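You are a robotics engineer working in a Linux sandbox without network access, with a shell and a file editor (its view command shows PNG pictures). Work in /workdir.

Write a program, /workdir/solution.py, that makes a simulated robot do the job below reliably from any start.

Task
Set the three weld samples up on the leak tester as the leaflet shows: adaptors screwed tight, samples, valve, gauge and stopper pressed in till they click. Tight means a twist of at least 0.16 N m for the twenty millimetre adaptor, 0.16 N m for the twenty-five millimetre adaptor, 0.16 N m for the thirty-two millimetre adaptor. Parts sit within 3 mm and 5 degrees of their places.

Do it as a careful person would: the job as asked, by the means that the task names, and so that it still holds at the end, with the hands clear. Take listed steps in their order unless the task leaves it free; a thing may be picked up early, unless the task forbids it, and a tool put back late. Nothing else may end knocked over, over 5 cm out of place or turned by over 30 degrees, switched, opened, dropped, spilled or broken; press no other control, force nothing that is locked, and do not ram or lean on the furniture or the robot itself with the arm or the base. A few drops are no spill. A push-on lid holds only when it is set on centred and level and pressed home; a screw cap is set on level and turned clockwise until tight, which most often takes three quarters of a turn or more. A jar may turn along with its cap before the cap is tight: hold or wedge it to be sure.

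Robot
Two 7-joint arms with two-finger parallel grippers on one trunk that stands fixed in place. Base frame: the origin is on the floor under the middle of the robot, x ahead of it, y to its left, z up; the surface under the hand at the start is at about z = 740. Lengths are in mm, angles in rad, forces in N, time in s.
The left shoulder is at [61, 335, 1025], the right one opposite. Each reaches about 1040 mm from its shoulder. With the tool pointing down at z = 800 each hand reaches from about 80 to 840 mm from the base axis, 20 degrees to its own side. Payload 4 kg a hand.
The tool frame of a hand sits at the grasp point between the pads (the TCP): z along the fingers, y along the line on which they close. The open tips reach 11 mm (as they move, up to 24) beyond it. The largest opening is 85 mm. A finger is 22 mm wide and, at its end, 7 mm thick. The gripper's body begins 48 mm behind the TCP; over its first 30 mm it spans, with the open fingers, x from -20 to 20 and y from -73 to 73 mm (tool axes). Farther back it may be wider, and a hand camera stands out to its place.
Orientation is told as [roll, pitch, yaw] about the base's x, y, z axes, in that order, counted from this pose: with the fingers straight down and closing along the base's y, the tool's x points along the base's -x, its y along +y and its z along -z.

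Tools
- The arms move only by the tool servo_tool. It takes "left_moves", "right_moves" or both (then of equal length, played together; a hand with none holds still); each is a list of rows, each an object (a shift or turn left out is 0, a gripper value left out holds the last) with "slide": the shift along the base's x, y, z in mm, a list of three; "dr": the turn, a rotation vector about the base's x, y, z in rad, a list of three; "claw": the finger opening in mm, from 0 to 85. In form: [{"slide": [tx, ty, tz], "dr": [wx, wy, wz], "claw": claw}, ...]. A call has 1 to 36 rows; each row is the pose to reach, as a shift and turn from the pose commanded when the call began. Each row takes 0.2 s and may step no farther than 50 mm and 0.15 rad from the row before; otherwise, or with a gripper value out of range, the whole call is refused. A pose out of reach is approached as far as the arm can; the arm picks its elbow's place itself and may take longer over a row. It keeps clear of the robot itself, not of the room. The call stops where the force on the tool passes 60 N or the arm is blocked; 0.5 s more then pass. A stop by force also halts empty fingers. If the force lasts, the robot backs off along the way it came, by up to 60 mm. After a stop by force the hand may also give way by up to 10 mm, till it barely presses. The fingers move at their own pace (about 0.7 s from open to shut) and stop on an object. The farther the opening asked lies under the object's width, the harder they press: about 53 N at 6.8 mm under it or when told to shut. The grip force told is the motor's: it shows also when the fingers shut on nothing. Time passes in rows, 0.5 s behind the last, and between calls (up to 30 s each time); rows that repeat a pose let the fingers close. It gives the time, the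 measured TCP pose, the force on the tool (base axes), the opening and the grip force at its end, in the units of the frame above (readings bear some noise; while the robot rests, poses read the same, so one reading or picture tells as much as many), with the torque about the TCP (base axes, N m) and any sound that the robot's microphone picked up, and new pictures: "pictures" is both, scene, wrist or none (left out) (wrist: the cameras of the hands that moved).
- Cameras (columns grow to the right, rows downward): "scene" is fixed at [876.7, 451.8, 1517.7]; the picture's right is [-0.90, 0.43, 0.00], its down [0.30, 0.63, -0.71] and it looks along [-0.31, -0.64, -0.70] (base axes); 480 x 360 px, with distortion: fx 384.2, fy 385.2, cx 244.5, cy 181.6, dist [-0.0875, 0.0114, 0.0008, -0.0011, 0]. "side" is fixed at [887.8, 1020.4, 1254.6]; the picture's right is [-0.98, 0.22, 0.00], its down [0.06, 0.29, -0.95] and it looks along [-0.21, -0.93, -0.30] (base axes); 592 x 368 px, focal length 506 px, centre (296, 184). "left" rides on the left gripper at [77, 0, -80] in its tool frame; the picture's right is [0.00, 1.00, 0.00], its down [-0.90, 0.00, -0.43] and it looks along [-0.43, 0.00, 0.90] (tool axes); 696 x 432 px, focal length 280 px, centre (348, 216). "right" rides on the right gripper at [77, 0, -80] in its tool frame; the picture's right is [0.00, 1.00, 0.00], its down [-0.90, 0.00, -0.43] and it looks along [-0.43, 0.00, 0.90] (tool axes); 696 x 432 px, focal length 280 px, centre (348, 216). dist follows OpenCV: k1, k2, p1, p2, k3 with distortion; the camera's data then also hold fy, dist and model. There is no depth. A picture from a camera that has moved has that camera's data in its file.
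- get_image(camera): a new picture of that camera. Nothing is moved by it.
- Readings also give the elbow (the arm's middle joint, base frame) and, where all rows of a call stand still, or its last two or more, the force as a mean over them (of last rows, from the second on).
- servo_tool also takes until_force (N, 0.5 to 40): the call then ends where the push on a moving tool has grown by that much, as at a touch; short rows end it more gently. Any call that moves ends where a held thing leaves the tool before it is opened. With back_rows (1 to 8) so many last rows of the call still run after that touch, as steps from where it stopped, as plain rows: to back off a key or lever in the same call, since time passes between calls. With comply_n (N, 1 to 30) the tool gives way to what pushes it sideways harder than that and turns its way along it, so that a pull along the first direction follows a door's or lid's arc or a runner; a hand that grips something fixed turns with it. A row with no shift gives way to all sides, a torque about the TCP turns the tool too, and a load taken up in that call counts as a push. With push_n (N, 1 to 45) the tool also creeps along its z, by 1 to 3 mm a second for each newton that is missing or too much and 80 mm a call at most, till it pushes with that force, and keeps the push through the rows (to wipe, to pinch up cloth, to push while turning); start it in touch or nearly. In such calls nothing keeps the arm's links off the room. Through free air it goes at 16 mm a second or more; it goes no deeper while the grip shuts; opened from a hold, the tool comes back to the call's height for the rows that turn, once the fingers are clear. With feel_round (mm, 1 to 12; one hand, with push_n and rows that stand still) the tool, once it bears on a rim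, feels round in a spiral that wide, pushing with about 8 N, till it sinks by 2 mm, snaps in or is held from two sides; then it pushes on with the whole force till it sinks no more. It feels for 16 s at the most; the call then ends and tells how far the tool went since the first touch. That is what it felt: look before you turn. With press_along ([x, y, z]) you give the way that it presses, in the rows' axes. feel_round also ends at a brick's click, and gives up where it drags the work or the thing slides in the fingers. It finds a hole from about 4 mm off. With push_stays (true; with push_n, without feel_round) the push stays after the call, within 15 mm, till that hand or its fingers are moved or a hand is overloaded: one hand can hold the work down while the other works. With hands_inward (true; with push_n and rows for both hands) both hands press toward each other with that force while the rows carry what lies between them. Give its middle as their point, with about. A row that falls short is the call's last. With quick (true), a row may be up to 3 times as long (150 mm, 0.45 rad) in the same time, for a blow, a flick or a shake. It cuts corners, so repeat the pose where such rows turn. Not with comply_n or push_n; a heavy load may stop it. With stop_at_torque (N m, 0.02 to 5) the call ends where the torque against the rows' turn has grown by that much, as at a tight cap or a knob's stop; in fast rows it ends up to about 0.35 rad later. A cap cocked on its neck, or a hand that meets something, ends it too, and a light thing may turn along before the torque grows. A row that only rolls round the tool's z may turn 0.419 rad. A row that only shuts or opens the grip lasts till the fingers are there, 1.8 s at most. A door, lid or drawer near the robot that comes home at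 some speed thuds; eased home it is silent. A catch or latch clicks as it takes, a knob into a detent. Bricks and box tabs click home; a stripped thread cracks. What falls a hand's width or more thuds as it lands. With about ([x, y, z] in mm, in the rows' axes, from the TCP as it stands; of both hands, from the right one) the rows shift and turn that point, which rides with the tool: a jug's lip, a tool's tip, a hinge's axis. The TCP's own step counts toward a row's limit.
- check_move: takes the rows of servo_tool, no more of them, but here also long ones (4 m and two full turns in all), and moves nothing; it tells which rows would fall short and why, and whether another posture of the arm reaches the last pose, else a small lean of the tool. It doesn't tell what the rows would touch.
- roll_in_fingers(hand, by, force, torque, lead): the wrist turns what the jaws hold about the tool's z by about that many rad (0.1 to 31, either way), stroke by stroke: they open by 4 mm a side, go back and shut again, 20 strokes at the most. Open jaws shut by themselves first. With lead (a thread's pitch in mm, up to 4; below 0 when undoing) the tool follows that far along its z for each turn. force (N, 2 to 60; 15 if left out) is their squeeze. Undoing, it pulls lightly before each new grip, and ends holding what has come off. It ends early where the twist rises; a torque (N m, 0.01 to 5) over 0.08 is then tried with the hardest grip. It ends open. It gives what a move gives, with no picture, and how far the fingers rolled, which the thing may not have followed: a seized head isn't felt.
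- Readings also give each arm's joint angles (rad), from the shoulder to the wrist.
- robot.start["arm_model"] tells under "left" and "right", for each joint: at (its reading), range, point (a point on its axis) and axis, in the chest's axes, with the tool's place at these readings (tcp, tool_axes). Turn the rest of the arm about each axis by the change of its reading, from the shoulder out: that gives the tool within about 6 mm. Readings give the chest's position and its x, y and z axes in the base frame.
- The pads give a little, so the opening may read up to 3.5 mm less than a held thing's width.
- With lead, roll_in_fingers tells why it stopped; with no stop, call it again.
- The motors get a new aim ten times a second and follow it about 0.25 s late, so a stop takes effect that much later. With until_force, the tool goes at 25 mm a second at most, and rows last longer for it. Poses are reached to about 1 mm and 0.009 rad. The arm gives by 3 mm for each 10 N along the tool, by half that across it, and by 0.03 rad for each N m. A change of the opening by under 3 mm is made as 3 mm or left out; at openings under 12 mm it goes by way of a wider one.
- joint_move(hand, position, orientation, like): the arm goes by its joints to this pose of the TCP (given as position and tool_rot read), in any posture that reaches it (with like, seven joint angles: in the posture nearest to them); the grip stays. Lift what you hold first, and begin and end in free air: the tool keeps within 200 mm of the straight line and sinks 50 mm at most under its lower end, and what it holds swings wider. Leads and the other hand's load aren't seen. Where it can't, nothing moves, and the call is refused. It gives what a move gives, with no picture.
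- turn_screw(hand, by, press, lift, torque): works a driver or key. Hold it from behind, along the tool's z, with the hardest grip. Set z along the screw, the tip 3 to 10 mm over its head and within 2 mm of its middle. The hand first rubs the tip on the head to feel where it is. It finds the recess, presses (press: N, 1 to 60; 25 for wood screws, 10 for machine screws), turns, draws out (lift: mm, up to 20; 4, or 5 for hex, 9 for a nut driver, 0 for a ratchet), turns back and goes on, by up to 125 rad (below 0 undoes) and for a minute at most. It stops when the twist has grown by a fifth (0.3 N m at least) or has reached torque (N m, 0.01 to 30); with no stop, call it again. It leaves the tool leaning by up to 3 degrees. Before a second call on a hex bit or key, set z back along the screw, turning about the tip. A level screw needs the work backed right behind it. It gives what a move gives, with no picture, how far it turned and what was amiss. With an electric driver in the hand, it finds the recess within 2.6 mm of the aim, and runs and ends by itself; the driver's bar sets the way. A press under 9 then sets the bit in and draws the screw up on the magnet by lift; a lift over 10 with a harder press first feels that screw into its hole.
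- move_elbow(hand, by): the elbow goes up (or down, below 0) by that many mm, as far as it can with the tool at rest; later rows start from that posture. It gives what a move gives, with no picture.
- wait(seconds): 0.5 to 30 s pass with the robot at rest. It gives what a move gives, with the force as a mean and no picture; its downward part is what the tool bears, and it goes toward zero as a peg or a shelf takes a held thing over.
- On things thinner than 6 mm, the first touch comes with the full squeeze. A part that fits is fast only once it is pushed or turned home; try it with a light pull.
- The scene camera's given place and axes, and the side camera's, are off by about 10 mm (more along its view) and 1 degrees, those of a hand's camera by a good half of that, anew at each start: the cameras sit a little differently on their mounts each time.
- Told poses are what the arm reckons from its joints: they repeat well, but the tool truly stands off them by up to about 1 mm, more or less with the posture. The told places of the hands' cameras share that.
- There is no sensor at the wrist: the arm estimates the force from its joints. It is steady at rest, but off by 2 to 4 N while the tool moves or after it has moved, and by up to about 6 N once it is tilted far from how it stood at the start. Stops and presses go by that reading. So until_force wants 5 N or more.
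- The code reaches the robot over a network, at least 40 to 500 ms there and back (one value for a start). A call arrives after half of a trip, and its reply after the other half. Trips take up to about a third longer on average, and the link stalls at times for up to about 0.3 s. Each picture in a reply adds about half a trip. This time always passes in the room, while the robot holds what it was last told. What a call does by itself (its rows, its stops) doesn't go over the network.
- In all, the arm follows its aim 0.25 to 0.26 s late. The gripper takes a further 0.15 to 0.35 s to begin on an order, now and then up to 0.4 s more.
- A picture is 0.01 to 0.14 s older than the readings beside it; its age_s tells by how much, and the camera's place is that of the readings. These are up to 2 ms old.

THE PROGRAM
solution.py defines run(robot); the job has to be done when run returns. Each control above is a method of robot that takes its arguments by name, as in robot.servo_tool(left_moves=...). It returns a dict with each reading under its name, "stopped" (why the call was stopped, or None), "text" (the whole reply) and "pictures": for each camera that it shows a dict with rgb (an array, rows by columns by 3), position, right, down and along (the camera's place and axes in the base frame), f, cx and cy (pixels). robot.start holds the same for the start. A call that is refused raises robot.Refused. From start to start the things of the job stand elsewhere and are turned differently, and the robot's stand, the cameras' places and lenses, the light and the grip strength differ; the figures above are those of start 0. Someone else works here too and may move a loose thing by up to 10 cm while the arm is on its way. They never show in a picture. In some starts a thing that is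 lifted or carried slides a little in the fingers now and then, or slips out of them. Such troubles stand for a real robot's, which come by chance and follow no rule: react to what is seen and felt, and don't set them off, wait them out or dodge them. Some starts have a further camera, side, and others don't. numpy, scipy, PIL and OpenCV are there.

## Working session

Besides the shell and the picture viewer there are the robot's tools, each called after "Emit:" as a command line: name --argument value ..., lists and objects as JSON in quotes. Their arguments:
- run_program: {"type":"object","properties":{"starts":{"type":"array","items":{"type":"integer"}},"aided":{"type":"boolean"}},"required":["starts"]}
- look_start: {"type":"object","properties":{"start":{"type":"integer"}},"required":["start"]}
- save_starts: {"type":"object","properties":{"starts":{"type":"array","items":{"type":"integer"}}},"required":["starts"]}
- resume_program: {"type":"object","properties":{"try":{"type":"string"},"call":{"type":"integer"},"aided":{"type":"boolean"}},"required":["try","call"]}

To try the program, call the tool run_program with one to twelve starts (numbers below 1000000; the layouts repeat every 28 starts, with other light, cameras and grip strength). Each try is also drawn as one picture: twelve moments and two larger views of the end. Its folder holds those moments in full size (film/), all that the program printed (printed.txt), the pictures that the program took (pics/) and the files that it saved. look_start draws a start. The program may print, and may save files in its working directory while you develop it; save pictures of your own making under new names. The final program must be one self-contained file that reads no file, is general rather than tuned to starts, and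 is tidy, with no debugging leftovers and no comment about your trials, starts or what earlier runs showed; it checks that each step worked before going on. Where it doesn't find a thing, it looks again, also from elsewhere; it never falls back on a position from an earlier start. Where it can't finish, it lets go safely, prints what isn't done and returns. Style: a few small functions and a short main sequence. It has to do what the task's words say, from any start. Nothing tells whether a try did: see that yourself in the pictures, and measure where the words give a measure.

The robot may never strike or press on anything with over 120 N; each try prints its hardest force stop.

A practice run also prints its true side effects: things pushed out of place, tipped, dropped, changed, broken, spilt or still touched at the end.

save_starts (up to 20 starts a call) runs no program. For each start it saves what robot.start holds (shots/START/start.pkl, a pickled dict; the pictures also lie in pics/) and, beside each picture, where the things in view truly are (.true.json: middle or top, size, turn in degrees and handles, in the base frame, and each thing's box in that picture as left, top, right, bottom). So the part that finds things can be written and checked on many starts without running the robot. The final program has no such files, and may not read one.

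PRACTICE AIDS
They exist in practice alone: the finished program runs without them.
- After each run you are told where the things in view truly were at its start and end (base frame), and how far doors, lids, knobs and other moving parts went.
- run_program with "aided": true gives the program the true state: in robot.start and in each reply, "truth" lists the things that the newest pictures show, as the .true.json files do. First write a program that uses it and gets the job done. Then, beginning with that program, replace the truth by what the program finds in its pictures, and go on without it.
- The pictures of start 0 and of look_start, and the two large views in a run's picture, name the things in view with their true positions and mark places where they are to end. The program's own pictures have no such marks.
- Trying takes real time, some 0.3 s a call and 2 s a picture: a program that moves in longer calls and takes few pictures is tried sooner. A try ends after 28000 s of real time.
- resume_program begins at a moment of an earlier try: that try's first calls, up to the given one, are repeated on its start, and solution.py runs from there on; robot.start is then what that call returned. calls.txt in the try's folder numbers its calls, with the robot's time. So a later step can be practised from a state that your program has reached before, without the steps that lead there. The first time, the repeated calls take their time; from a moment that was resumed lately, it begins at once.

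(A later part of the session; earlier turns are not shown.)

Emit:
run_program --starts '[17,19,24,27]' --aided true

```text
start 17: the program ran to its end; ended at 67 s after 28 calls; force stops 0; side effects: none; picture: runs/017_start17/film.png
truly, at the start (base frame, mm): twenty millimetre adaptor middle [300.0, 579.0, 756.0], turned -14.0 degrees; twenty millimetre weld sample middle [399.0, 694.0, 755.0], turned 110.0 degrees; bleed valve middle [266.0, 232.0, 755.0], turned 88.0 degrees; twenty-five millimetre adaptor middle [255.0, 852.0, 756.0], turned 63.0 degrees; twenty-five millimetre weld sample middle [543.0, 857.0, 756.0], turned 53.0 degrees; pressure gauge middle [357.0, 477.0, 755.0], turned 144.0 degrees; thirty-two millimetre adaptor middle [328.0, 377.0, 756.0], turned -82.0 degrees; thirty-two millimetre weld sample middle [472.0, 576.0, 759.0], turned -163.0 degrees; blanking stopper middle [418.0, 198.0, 760.0], turned -26.0 degrees; leaflet middle [635.0, 560.0, 873.0], turned -86.0 degrees
truly, at the end (base frame, mm): twenty millimetre adaptor middle [300.0, 579.0, 756.0], turned -14.0 degrees; twenty millimetre weld sample middle [399.0, 694.0, 755.0], turned 110.0 degrees; bleed valve middle [266.0, 232.0, 755.0], turned 88.0 degrees; twenty-five millimetre adaptor middle [255.0, 852.0, 756.0], turned 63.0 degrees; twenty-five millimetre weld sample middle [543.0, 857.0, 756.0], turned 53.0 degrees; pressure gauge middle [357.0, 477.0, 755.0], turned 144.0 degrees; thirty-two millimetre adaptor middle [312.0, 377.0, 756.0], turned -82.0 degrees; thirty-two millimetre weld sample middle [487.0, 596.0, 759.0], turned -10.0 degrees; blanking stopper middle [418.0, 198.0, 760.0], turned -26.0 degrees; leaflet middle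 [635.0, 560.0, 873.0], turned -86.0 degrees
  s32 touch 19.3 [-0.15  0.37 -1.73] F [0.6 0.4 2.2] T -0.15 gap 0.0 38.1  
  push 20.5 [ 0.05  0.97 -2.43] F [0.4 0.3 4.6] T -0.01 gap 0.0 36.7  
  slide 23.2 [32.45 -0.53 -2.13] F [ 1.  -0.8  4.2] T 0.01 gap 0.0 36.4  
   s32 32 moved [-0.  1.  1.] [16.  0.  1.] [16.  0.  0.]
  s32 touch 40.9 [ 0.45  0.36 -0.68] F [1.4 0.8 2.7] T 0.02 gap 0.0 37.6  
  push 42.1 [ 1.45  1.36 -1.48] F [1.8 1.  7.7] T 0.11 gap 0.0 36.9  
  slide 44.4 [ 2.15 23.46 -1.58] F [ 0.6 -3.2  7.7] T -0.17 gap 0.0 37.2  
   s32 25 moved [1. 0. 1.] [ 1. 22.  1.] [-1. 20.  0.]
  a32 touch 57.6 [ 0.38  0.07 -0.22] F [ 0.5 -0.7  0.7] T 0.03 gap 34.0 0.0 stopped in row 1 (left hand): the force on the tool changed by as much 
  push 58.9 [ 0.48  0.07 -0.42] F [ 0.9 -2.1  6.8] T 0.05 gap 34.4 1.1  
  slide 60.7 [-16.42   0.17  -0.22] F [ 3.7 -0.5  5.9] T -0.07 gap 34.0 1.4  
   a32 20 moved [0. 0. 0.] [-15.  -1.   0.] [-16.  -0.   0.]
real 57 cpu 2 14:32:59

start 19: the program ran to its end; ended at 71 s after 29 calls; force stops 0; side effects: none; picture: runs/017_start19/film.png
truly, at the start (base frame, mm): twenty millimetre adaptor middle [456.0, 457.0, 756.0], turned -155.0 degrees; twenty millimetre weld sample middle [550.0, 566.0, 757.0], turned -129.0 degrees; bleed valve middle [666.0, 121.0, 755.0], turned 162.0 degrees; twenty-five millimetre adaptor middle [522.0, 456.0, 756.0], turned -97.0 degrees; twenty-five millimetre weld sample middle [725.0, 660.0, 756.0], turned -17.0 degrees; pressure gauge middle [533.0, 231.0, 755.0], turned -100.0 degrees; thirty-two millimetre adaptor middle [464.0, 354.0, 756.0], turned 91.0 degrees; thirty-two millimetre weld sample middle [474.0, 585.0, 759.0], turned 132.0 degrees; blanking stopper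 middle [588.0, 103.0, 760.0], turned -151.0 degrees; leaflet middle [774.0, 389.0, 873.0], turned -92.0 degrees
truly, at the end (base frame, mm): twenty millimetre adaptor middle [456.0, 457.0, 756.0], turned -155.0 degrees; twenty millimetre weld sample middle [550.0, 566.0, 757.0], turned -129.0 degrees; bleed valve middle [666.0, 121.0, 755.0], turned 162.0 degrees; twenty-five millimetre adaptor middle [503.0, 456.0, 756.0], turned -96.0 degrees; twenty-five millimetre weld sample middle [725.0, 660.0, 756.0], turned -17.0 degrees; pressure gauge middle [508.0, 259.0, 755.0], turned -100.0 degrees; thirty-two millimetre adaptor middle [464.0, 354.0, 756.0], turned 91.0 degrees; thirty-two millimetre weld sample middle [474.0, 585.0, 759.0], turned 132.0 degrees; blanking stopper middle [588.0, 103.0, 760.0], turned -151.0 degrees
  gau touch 27.8 [ 0.18 -0.37  0.37] F [-0.3 -0.1  0.8] T 0.09 gap 0.0 32.4 stopped in row 1 (left hand): the force on the tool changed by as much 
  push 29.2 [ 0.18 -0.47  0.27] F [-2.   0.2  6. ] T 0.09 gap 0.0 32.2  
  slide 31.9 [ 0.88 27.53  0.57] F [-0.2 -2.5  5.5] T -0.02 gap 0.0 31.9  
   gau 30 moved [0. 0. 0.] [ 0.02 27.    0.  ] [ 0.02 27.    0.  ]
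  gau touch 44.4 [-0.68  0.4   1.67] F [ 0.7 -0.4 -0.2] T 0.09 gap 0.0 32.0 stopped in row 1 (left hand): the force on the tool changed by as much 
  push 45.7 [-0.58 -0.1   1.47] F [-3.2  0.4 12.2] T 0.07 gap 0.0 33.3  
  slide 48.0 [-19.48  -0.4    1.27] F [ 2.5 -0.3 12.6] T 0.06 gap 0.0 33.0  
   gau 25 moved [0. 0. 0.] [-18.     0.01   0.  ] [-25.     1.01   0.  ]
  a25 touch 61.1 [ 0.58 -0.04 -0.14] F [ 0.6 -1.1  1.1] T 0.09 gap 26.8 0.0 stopped in row 1 (left hand): the force on the tool changed by as much 
  push 62.5 [ 0.78 -0.14 -0.24] F [-0.5 -1.6  5.4] T 0.12 gap 26.8 0.0  
  slide 64.4 [-15.32  -0.04  -0.84] F [ 5.7 -1.3  6.1] T -0.05 gap 27.2 0.2  
   a25 20 moved [0. 0. 0.] [-16.     0.01   0.  ] [-19.     0.01   0.  ]
real 60 cpu 2 14:33:00

start 24: the program ran to its end; ended at 66 s after 28 calls; force stops 0; side effects: none; picture: runs/017_start24/film.png
truly, at the start (base frame, mm): twenty millimetre adaptor middle [315.0, 328.0, 756.0], turned -60.0 degrees; twenty millimetre weld sample middle [411.0, 274.0, 754.0], turned -174.0 degrees; bleed valve middle [518.0, 442.0, 755.0], turned -99.0 degrees; twenty-five millimetre adaptor middle [620.0, 706.0, 756.0], turned 73.0 degrees; twenty-five millimetre weld sample middle [477.0, 708.0, 756.0], turned 103.0 degrees; pressure gauge middle [578.0, 97.0, 755.0], turned -147.0 degrees; thirty-two millimetre adaptor middle [359.0, 413.0, 756.0], turned -7.0 degrees; thirty-two millimetre weld sample middle [440.0, 567.0, 759.0], turned 99.0 degrees; blanking stopper middle [409.0, 58.0, 760.0], turned 172.0 degrees; leaflet middle [700.0, 401.0, 873.0], turned -90.0 degrees
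truly, at the end (base frame, mm): twenty millimetre adaptor middle [315.0, 328.0, 756.0], turned -60.0 degrees; twenty millimetre weld sample middle [411.0, 274.0, 754.0], turned -174.0 degrees; bleed valve middle [532.0, 442.0, 755.0], turned -10.0 degrees; twenty-five millimetre adaptor middle [620.0, 706.0, 756.0], turned 73.0 degrees; twenty-five millimetre weld sample middle [477.0, 708.0, 756.0], turned 103.0 degrees; pressure gauge middle [579.0, 118.0, 755.0], turned -147.0 degrees; thirty-two millimetre adaptor middle [359.0, 413.0, 756.0], turned -7.0 degrees; thirty-two millimetre weld sample middle [436.0, 571.0, 760.0], turned 93.0 degrees; blanking stopper middle [409.0, 58.0, 760.0], turned 172.0 degrees
  val touch 19.4 [0.64 0.45 0.09] F [ 1.1 -0.3  3.4] T 0.21 gap 0.0 48.1 stopped in row 1 (left hand): the force on the tool changed by as much 
  push 20.5 [ 0.54  0.15 -0.01] F [ 1.2 -0.7  5.2] T 0.09 gap 0.0 48.1  
  slide 22.9 [27.54 -1.85 -0.41] F [-0.9 -3.1  5.4] T 0.1 gap 0.0 48.1  
   val 28 moved [0. 0. 0.] [14.   -0.03 -1.  ] [14.   -0.03  0.  ]
  s32 touch 39.7 [ 2.37 -0.57 -1.81] F [ 1.7 -0.3  4.3] T 0.13 gap 0.0 50.1  
  push 40.9 [ 2.77 -0.57 -2.01] F [ 1.4 -1.3  6.6] T 0.12 gap 0.0 49.7  
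  slide 43.5 [ 1.27 32.03 -2.71] F [ 2.3 -0.7  3.7] T 0.08 gap 0.0 49.8  
   s32 32 moved [ 1. -0.  1.] [-2.99  3.01  1.  ] [-3.99  4.01  1.  ]
  gau touch 55.8 [ 0.04 -0.11  1.89] F [0.7 0.2 1.5] T 0.16 gap 0.0 48.1 stopped in row 1 (left hand): the force on the tool changed by as much 
  push 57.0 [0.54 0.29 1.79] F [-0.5  1.   6. ] T 0.16 gap 0.0 48.1  
  slide 59.2 [ 0.84 23.99  1.59] F [ 1.  -0.7  5.8] T 0.19 gap 0.0 48.5  
   gau 25 moved [ 1. -0.  0.] [ 1.04 21.    0.  ] [ 1.04 21.    0.  ]
real 56 cpu 2 14:32:57

start 27: the program ran to its end; ended at 73 s after 32 calls; force stops 0; side effects: none; picture: runs/017_start27/film.png
truly, at the start (base frame, mm): twenty millimetre adaptor middle [332.0, 260.0, 756.0], turned 78.0 degrees; twenty millimetre weld sample middle [637.0, 666.0, 754.0], turned 9.0 degrees; bleed valve middle [321.0, 427.0, 755.0], turned 69.0 degrees; twenty-five millimetre adaptor middle [520.0, 410.0, 756.0], turned -43.0 degrees; twenty-five millimetre weld sample middle [330.0, 743.0, 755.0], turned 161.0 degrees; pressure gauge middle [634.0, 98.0, 755.0], turned -146.0 degrees; thirty-two millimetre adaptor middle [545.0, 498.0, 756.0], turned -6.0 degrees; thirty-two millimetre weld sample middle [361.0, 526.0, 760.0], turned 44.0 degrees; blanking stopper middle [542.0, 305.0, 760.0], turned -11.0 degrees; leaflet middle [692.0, 375.0, 873.0], turned -90.0 degrees
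truly, at the end (base frame, mm): twenty millimetre adaptor middle [332.0, 260.0, 756.0], turned 78.0 degrees; twenty millimetre weld sample middle [637.0, 666.0, 754.0], turned 9.0 degrees; bleed valve middle [302.0, 427.0, 755.0], turned 158.0 degrees; twenty-five millimetre adaptor middle [529.0, 419.0, 756.0], turned -43.0 degrees; twenty-five millimetre weld sample middle [330.0, 743.0, 755.0], turned 161.0 degrees; pressure gauge middle [634.0, 98.0, 755.0], turned -146.0 degrees; thirty-two millimetre adaptor middle [545.0, 498.0, 756.0], turned -6.0 degrees; thirty-two millimetre weld sample middle [361.0, 526.0, 760.0], turned 44.0 degrees; blanking stopper middle [543.0, 287.0, 760.0], turned -11.0 degrees; leaflet middle [692.0, 375.0, 873.0], turned -90.0 degrees
  a25 touch 27.4 [ 0.03 -0.42  1.46] F [ 0.6 -1.3  1.6] T -0.01 gap 26.9 0.1 stopped in row 1 (left hand): the force on the tool changed by as much 
  push 28.5 [ 0.33 -0.22  1.36] F [-0.3 -1.2  6.4] T -0.01 gap 27.3 0.8  
  slide 30.3 [13.53 13.48 -0.34] F [-0.1 -1.8  6.3] T -0.18 gap 26.9 0.3  
   a25 20 moved [0. 0. 0.] [9.01 8.99 0.  ] [9.01 8.99 0.  ]
  sto touch 48.1 [-0.62  0.26  0.09] F [-0.3 -2.7  2.6] T -0.09 gap 0.0 39.6 stopped in row 1 (left hand): the force on the tool changed by as much 
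  push 49.3 [-0.62  0.16 -0.01] F [-2.5 -2.6  9.9] T -0.09 gap 0.0 40.0  
  slide 51.0 [  1.68 -17.64  -0.01] F [ 0.7  0.4 10.3] T -0.16 gap 0.0 39.6  
   sto 20 moved [0. 0. 0.] [  1.98 -17.     0.  ] [  0.98 -18.     0.  ]
  val touch 63.3 [-0.32 -0.42 -0.43] F [ 4.  -1.6  2.3] T -0.22 gap 0.0 40.2 stopped in row 1 (left hand): the force on the tool changed by as much 
  push 64.4 [ 0.08 -0.52 -0.53] F [ 3.7 -2.3  7. ] T -0.21 gap 0.0 40.0  
  slide 67.0 [-29.12   0.98  -0.53] F [3.  0.8 6.3] T -0.28 gap 0.0 39.8  
   val 30 moved [0. 0. 0.] [-14.    -1.99   0.  ] [-19.     0.02   0.  ]
real 55 cpu 2 14:32:52
```

```bash
cd /workdir; ls; ls dev src; wc -l src/*; cat dev/build.sh; cat src/a_geometry.py src/b_models.py
```

```text
dev
pics
runs
shots
solution.py
src
start0
dev:
all.sh
ba.py
base.py
bed.py
bench0.pkl
build.sh
cells
data.py
exp.py
hooks.py
joints.py
kept.py
known.txt
lay.py
m.png
m2.png
mk_exp.py
mont.py
moves.py
nopark12.pkl
nopark15.pkl
nopark16.pkl
nopark18.pkl
nopark2.pkl
nopark25.pkl
nopark26.pkl
nopark7.pkl
o0.txt
o1.txt
prog.py
src_v1
t1.py
t10.py
t11.py
t12.py
t13.py
t14.py
t15.py
t16.py
t17.py
t18.py
t19.py
t2.py
t20.py
t21.py
t22.py
t23.py
t24.py
t25.py
t3.py
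t4.py
t5.py
t6.py
t7.py
t8.py
t9.py
top.py

src:
a_geometry.py
b_models.py
c_vision.py
d_arm.py
e_cell.py
f_plan.py
g_job.py
  173 src/a_geometry.py
  147 src/b_models.py
  252 src/c_vision.py
  179 src/d_arm.py
  134 src/e_cell.py
  105 src/f_plan.py
  242 src/g_job.py
 1232 total
cd /workdir
cat src/[a-z]_*.py > dev/prog.py
if [ "$1" = clean ]; then cp dev/prog.py solution.py; else cat dev/prog.py $1 dev/hooks.py > solution.py; fi
python3 -c "import ast;ast.parse(open('solution.py').read())" && wc -l dev/prog.py
"""Set three weld samples up on the leak tester: adaptors, then samples, then valve, gauge, stopper.

Every thing is a set of boxes and cylinders. These models are fitted to the pictures of the hand
cameras, and the same models tell which grips and arm moves are free. Units: mm, rad, N.
"""
import itertools
from collections import namedtuple

import cv2
import numpy as np
from numpy.linalg import inv, norm
from scipy.spatial.transform import Rotation

X, Y, Z = np.eye(3)
PI = np.pi
TABLE_HEIGHT = 740.0
GREEN, BLUE, RED, GREY, BLACK, BRASS, WOOD = range(7)  # the most telling colours first


# ---------------------------------------------------------------- geometry

def frame(at=(0, 0, 0), turn=(0, 0, 0)):
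    """A pose from a position and a rotation vector; arrays of them give arrays of poses."""
    at, turn = np.broadcast_arrays(np.asarray(at, float), np.asarray(turn, float))
    pose = np.zeros(at.shape[:-1] + (4, 4))
    matrices = Rotation.from_rotvec(turn.reshape(-1, 3).copy()).as_matrix()
    pose[..., :3, :3] = matrices.reshape(at.shape + (3,))
    pose[..., :3, 3] = at
    pose[..., 3, 3] = 1
    return pose


def shift(axis, by):
    return frame(at=np.multiply.outer(by, axis))


def spin(axis, by):
    return frame(turn=np.multiply.outer(by, axis))


def place_of(pose):
    return pose[..., :3, 3]


def turn_of(pose):
    vectors = Rotation.from_matrix(pose[..., :3, :3].reshape(-1, 3, 3)).as_rotvec()
    return vectors.reshape(pose.shape[:-2] + (3,))


def carry(pose, points):
    return points @ np.swapaxes(pose[..., :3, :3], -1, -2) + pose[..., None, :3, 3]


def unit(vectors):
    return vectors / np.maximum(norm(vectors, axis=-1, keepdims=True), 1e-9)


def swing(start, end):
    """The rotation vector that takes one direction to another by the shortest way."""
    axis = np.cross(start, end)
    return unit(axis) * np.arctan2(norm(axis, axis=-1), np.sum(start * end, -1))[..., None]


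def grid(*ranges):
    return np.array(list(itertools.product(*ranges)), float)


def circle(count):
    return np.arange(count) * 2 * PI / count


def cheapest(costs, count):
    """The indices of the lowest costs that are finite, in their order."""
    return np.argsort(costs)[:min(count, np.isfinite(costs).sum())]


Solid = namedtuple("Solid", "pose half round colour hole", defaults=[0])


def box(x, y, z, colour=BLACK):
    low, high = np.sort([x, y, z]).T
    return Solid(frame((low + high) / 2), (high - low) / 2, False, colour)


def tube(radius, z, colour=BLACK, hole=0, at=(0, 0)):
    half = np.array([radius, radius, (z[1] - z[0]) / 2])
    return Solid(frame([*at, np.mean(z)]), half, True, colour, hole)


def rod(start, end, radius, colour=BLACK):
    along = np.subtract(end, start)
    pose = frame(start, swing(Z, along + 1e-6 * X))
    return moved(pose, [tube(radius, (0, norm(along)), colour)])[0]


def moved(pose, solids):
    return [solid._replace(pose=pose @ solid.pose) for solid in solids]


def skin(solids, step):
    """Points on the surface of the solids, at most a step apart."""
    points = []
    for solid in solids:
        ticks = [np.linspace(-h, h, int(np.ceil(2 * h / step)) + 1) for h in solid.half]
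        if solid.round:
            angle, z = grid(circle(int(2 * PI * solid.half[0] / step) + 4), ticks[2]).T
            local = np.c_[solid.half[0] * np.cos(angle), solid.half[0] * np.sin(angle), z]
        else:
            local = grid(*ticks)
            local = local[(abs(local) > solid.half - 1e-6).any(1)]
        points.append(carry(solid.pose, local))
    return np.concatenate(points)


def clearance(points, solids, most=40.0):
    """The least distance from each cloud of points to the solids, below zero where it is inside."""
    flat = points.reshape(-1, 3).astype(np.float32).T.copy()
    low, high = flat.min(1, initial=np.inf) - most, flat.max(1, initial=-np.inf) + most
    least = np.full(flat.shape[1], most, np.float32)
    for solid in solids:
        axes, middle = solid.pose[:3, :3].astype(np.float32), place_of(solid.pose)
        extent = abs(axes) @ solid.half
        if (middle - extent > high).any() or (middle + extent < low).any():
            continue
        x, y, z = abs(axes.T @ flat - (middle @ axes).astype(np.float32)[:, None])
        a, b, c = solid.half.tolist()
        side = np.sqrt(x * x + y * y) - a if solid.round else np.maximum(x - a, y - b)
        if solid.hole:
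            side = np.maximum(side, solid.hole - a - side)
        np.minimum(least, np.maximum(side, z - c), out=least)
    return least.reshape(points.shape[:-1]).min(-1)


def cast(eye, points, solids):
    """What each ray from the eye through a point meets first: (share of the way, index or -1)."""
    nearest, which = np.full(len(points), np.inf), np.full(len(points), -1)
    for index, solid in enumerate(solids):
        start = (eye - place_of(solid.pose)) @ solid.pose[:3, :3]
        way = ((points - eye) @ solid.pose[:3, :3] + 1e-9).T
        ends = np.array([-solid.half - start, solid.half - start])[..., None] / way
        enter, leave = ends.min(0).max(0), ends.max(0).min(0)
        if solid.round:
            square = way[0] ** 2 + way[1] ** 2
            middle = -(start[:2] @ way[:2]) / square
            outer, inner = (np.sqrt(np.maximum(middle ** 2 + (radius ** 2 - start[:2] @ start[:2]) / square, 0))
                            for radius in (solid.half[0], solid.hole))
            enter, leave = np.maximum(enter, middle - outer), np.minimum(leave, middle + outer)
            enter = np.where(abs(enter - middle) < inner, middle + inner, enter)
        hit = (enter < leave) & (enter > 0) & (enter < nearest)
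        nearest[hit], which[hit] = enter[hit], index
    return nearest, which


def edges(solid, eye, step):
    """Points on a solid's edges and outline as seen from the eye, and the edges' directions."""
    def line(middle, axis):
        count = int(2 * solid.half @ axis / step + 0.5)
        along = (np.arange(count) - (count - 1) / 2) * step
        return middle + np.outer(along, axis), np.tile(axis, (count, 1))

    if solid.round:
        radius, _, half = solid.half
        x, y, _ = (eye - place_of(solid.pose)) @ solid.pose[:3, :3]
        rim = spin(Z, circle(int(2 * PI * radius / step) + 6))[:, :3, :3]
        pieces = [(rim @ [out, 0, end], rim @ Y) for end in (-half, half) for out in (radius, solid.hole) if out]
        grazing = np.arctan2(y, x) + np.array([-1, 1]) * np.arccos(min(radius / (np.hypot(x, y) + 1e-9), 1))
        pieces += [line(radius * side, Z) for side in spin(Z, grazing)[:, :3, 0]]
    else:
        pieces = [line(np.roll([0, a, b], k) * solid.half, np.eye(3)[k]) for k in range(3) for a in (-1, 1) for b in (-1, 1)]
    points, directions = map(np.concatenate, zip(*pieces))
    return carry(solid.pose, points), directions @ solid.pose[:3, :3].T


# ---------------------------------------------------------------- the hand and its grips

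PLAY = 4.0  # between each open finger and the part
LEANS = np.radians([0, 180] + [side * lean for side in (-1, 1)
                               for lean in (8, 16, 30, 40, 50, 60, 75, 90, 105, 120, 135, 150)])


def finger_reach(gap):
    """How far the finger tips stand beyond the tool's point at this opening."""
    return np.sqrt(57.15 ** 2 - (gap / 2 - 5.3) ** 2) - 32.6


def hand_solids(gap, play=0.0):
    """The gripper in its tool frame, with room to open by the play; the fingers' ends come first."""
    tip, inner, outer = finger_reach(gap), gap / 2, gap / 2 + play
    finger = [box((-11, 11), (inner, outer + 6.5), (tip - 37.5, tip)),
              box((-8, 8), (inner + 6.5, outer + 12.5), (tip - 45, tip - 6.5)),
              box((-14, 14), (inner + 2, outer + 31), (tip - 58, tip - 44)),
              box((-19, 19), (0, outer + 31), (-88, tip - 54))]
    return [solid for link in finger for solid in [link] + moved(spin(Z, PI), [link])] + [
        box((-20, 20), (-42, 42), (-100, -48)), box((-55, 40), (-30, 30), (-125, -85)),
        tube(38, (-170, -100)), tube(46, (-340, -170)), box((62, 98), (-16, 16), (-140, -82)),
        box((35, 72), (-46, 46), (-168, -138))]


class Grip:
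    """The ways to hold a part across one stretch of its axis, as tool poses in the part's frame."""

    def __init__(self, shape, low, high, width, cost=0.0, spins=circle(24)):
        self.width, self.opening = width, width + 2 * PLAY
        hand, tip = hand_solids(width, PLAY), finger_reach(width)
        self.fingers, self.body = skin(hand[:4], 7.5), skin(hand[4:], 22)
        self.hand = np.r_[self.fingers[::3], self.body]
        self.open_pads = skin(hand_solids(self.opening)[:2], 7.5)
        height, lean, depth = grid(np.arange(low + 3, high, 6), LEANS, [1, 5, 9, 14]).T
        holds = shift(Z, height) @ spin(Y, PI + lean) @ shift(Z, depth - tip)
        across, _, along = carry(inv(holds), np.outer(np.arange(low, high) + 0.5, Z)).T
        contact = np.sum((abs(across) < 11) & (along < tip - 2) & (along > tip - 36), 0)
        holds, spun = spin(Z, np.array(spins))[:, None] @ holds, spin(Z, spins[0]) @ holds
        free = (clearance(carry(spun, self.fingers), shape) > -0.3) & (clearance(carry(spun, self.body), shape) > 4)
        costs = cost + np.maximum(1 - contact / 22, 0) + (14 - depth) / 40
        usable = free & (contact >= 7)
        self.holds, self.costs = holds[:, usable].reshape(-1, 4, 4), np.tile(costs[usable], len(spins))


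# ---------------------------------------------------------------- the things of the job

class Thing:
    """Solids with a pose in the base frame; the pose is None as long as it isn't known."""

    def __init__(self, name, shape, pose=None):
        self.name, self.shape, self.pose, self.done = name, shape, pose, True

    @property
    def solids(self):
        return [] if self.pose is None else moved(self.pose, self.shape)


class Part(Thing):
    """A loose part. Its z axis runs from the end that is put in to the end that stays on top.

    It goes into its base's mouth (a point in the base's frame) by the given depth."""

    def __init__(self, name, shape, lying, grips, base, mouth, depth):
        super().__init__(name, shape)
        self.base, self.mouth, self.depth, self.done = base, mouth, depth, False
        self.grips = [Grip(shape, *grip) for grip in grips]
        self.skin = skin(shape, 4)
        self.length = self.skin[:, 2].max()
        self.rests = np.array([self.grounded(spin(Y, lean)) for lean in np.radians([0, 180, lying])])

    def grounded(self, attitude):
        """The attitude, shifted so that the part stands or lies on z = 0 with its middle over 0."""
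        pose = attitude @ shift(Z, -self.length / 2)
        return shift(Z, -carry(pose, self.skin)[:, 2].min()) @ pose

    @property
    def middle(self):
        return place_of(self.pose @ shift(Z, self.length / 2))

    @property
    def seat(self):
        """Its upright pose when it is home in its base."""
        return frame(place_of(self.base.pose @ frame(self.mouth)) - self.depth * Z)

    def in_mouth(self, play):
        """Whether it stands upright in its base's mouth, with at most so much left to go in."""
        x, y, z = carry(inv(self.seat) @ self.pose, np.outer([0, self.length], Z)).T
        return np.hypot(x, y).max() < 4 and -3 < z[1] - self.length < play


class Adaptor(Part):
    def __init__(self, tester, bore, width):
        shape = [tube(width / 2, (0, 14), BRASS), tube(width / 2, (14, 28), BRASS, bore / 2 + 0.6),
                 tube(width / 2 - 1, (28, 32), BLUE, bore / 2 + 0.6)]
        mouth = (0, NIPPLES[bore][0], 43)
        super().__init__(f"{bore} mm adaptor", shape, -90, [(0, 28, width)], tester, mouth, 9)


class Sample(Part):
    def __init__(self, adaptor, bore, length, socket):
        neck = length - socket
        shape = [tube(bore / 2, (0, neck), GREEN), tube(bore / 2 + 4.5, (neck, length), GREEN)]
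        grips = [(neck, length, bore + 9), (0, neck, bore, 0.3)]
        super().__init__(f"{bore} mm sample", shape, np.degrees(4.5 / neck) - 90, grips, adaptor, 32 * Z, 18)


class Valve(Part):
    def __init__(self, sample):
        shape = [tube(9.8, (0, 12), BRASS), tube(14.5, (12, 26), BRASS), tube(8, (26, 44), BRASS),
                 tube(3, (44, 50), BRASS), tube(15, (50, 58), RED)]
        super().__init__("valve", shape, -89, [(12, 26, 29), (50, 58, 30)], sample, sample.length * Z, 11)


class Gauge(Part):
    """Its dial looks along its x axis; its bright rim mirrors the table."""

    def __init__(self, sample):
        case = moved(frame([0, 0, 56], PI / 2 * Y), [tube(25, (-9, 9), WOOD), tube(24, (-10, 10), GREY)])
        shape = [tube(12.3, (0, 12), BRASS), tube(17, (12, 26), BRASS), tube(6, (26, 31), BRASS)] + case
        grips = [(50, 62, 50, 0, [0, PI]), (42, 70, 20, 0.3, [PI / 2, -PI / 2]), (12, 26, 34, 0.5, [0, PI])]
        super().__init__("gauge", shape, -96, grips, sample, sample.length * Z, 11)


class Stopper(Part):
    def __init__(self, sample):
        shape = [tube(15.8, (0, 12)), tube(20.5, (12, 26)), tube(15, (26, 40))]
        super().__init__("stopper", shape, -90, [(12, 26, 41), (26, 40, 30, 0.2)], sample, sample.length * Z, 11)


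# In the tester's frame x points to the wall, y along the tester, and z = 0 is the table's top.
NIPPLES = {20: (90, 6.6), 25: (0, 8.35), 32: (-90, 10.5)}  # bore: place along the tester, radius
TESTER = [box((-28, 28), (-125, 125), (0, 32), GREY)] + [
    tube(radius, (32, 43), BRASS, at=(0, along)) for along, radius in NIPPLES.values()]
TABLE = [box((-225, 325), (-385, 385), (-30, 0), WOOD)]
FITTINGS = [box((-22, 22), (-150, 150), (0, 7)), box((28, 78), (-7, 7), (0, 23), BLUE),
            box((-125, 75), (217, 273), (0, 17), WOOD), box((-125, 75), (-273, -217), (0, 17), WOOD)]
ROOM = [box((-2000, 2000), (-2000, 2000), (-500, 0)), box((325, 900), (-2000, 2000), (0, 2000)),
        box((-2000, 2000), (-2000, -1120), (0, 2000))]
UNSEEN = [box((90, 330), (-280, 280), (0, 275)), box((-235, 315), (-380, 380), (0, 100)),
          box((240, 900), (-2000, -500), (0, 2000)), box((240, 900), (500, 2000), (0, 2000))]
EASEL = frame([-96.5, 0, 4], PI / 6 * Y)
LEAFLET = moved(EASEL, [box((0, 2), (-210, 210), (0, 299), GREY)])
LEAFLET_ROOM = moved(EASEL, [box((-1, 25), (-211, 211), (-10, 302))])
ROBOT = [box((-130, 130), (-450, 450), (690, 760)), tube(70, (0, 1700))]
```

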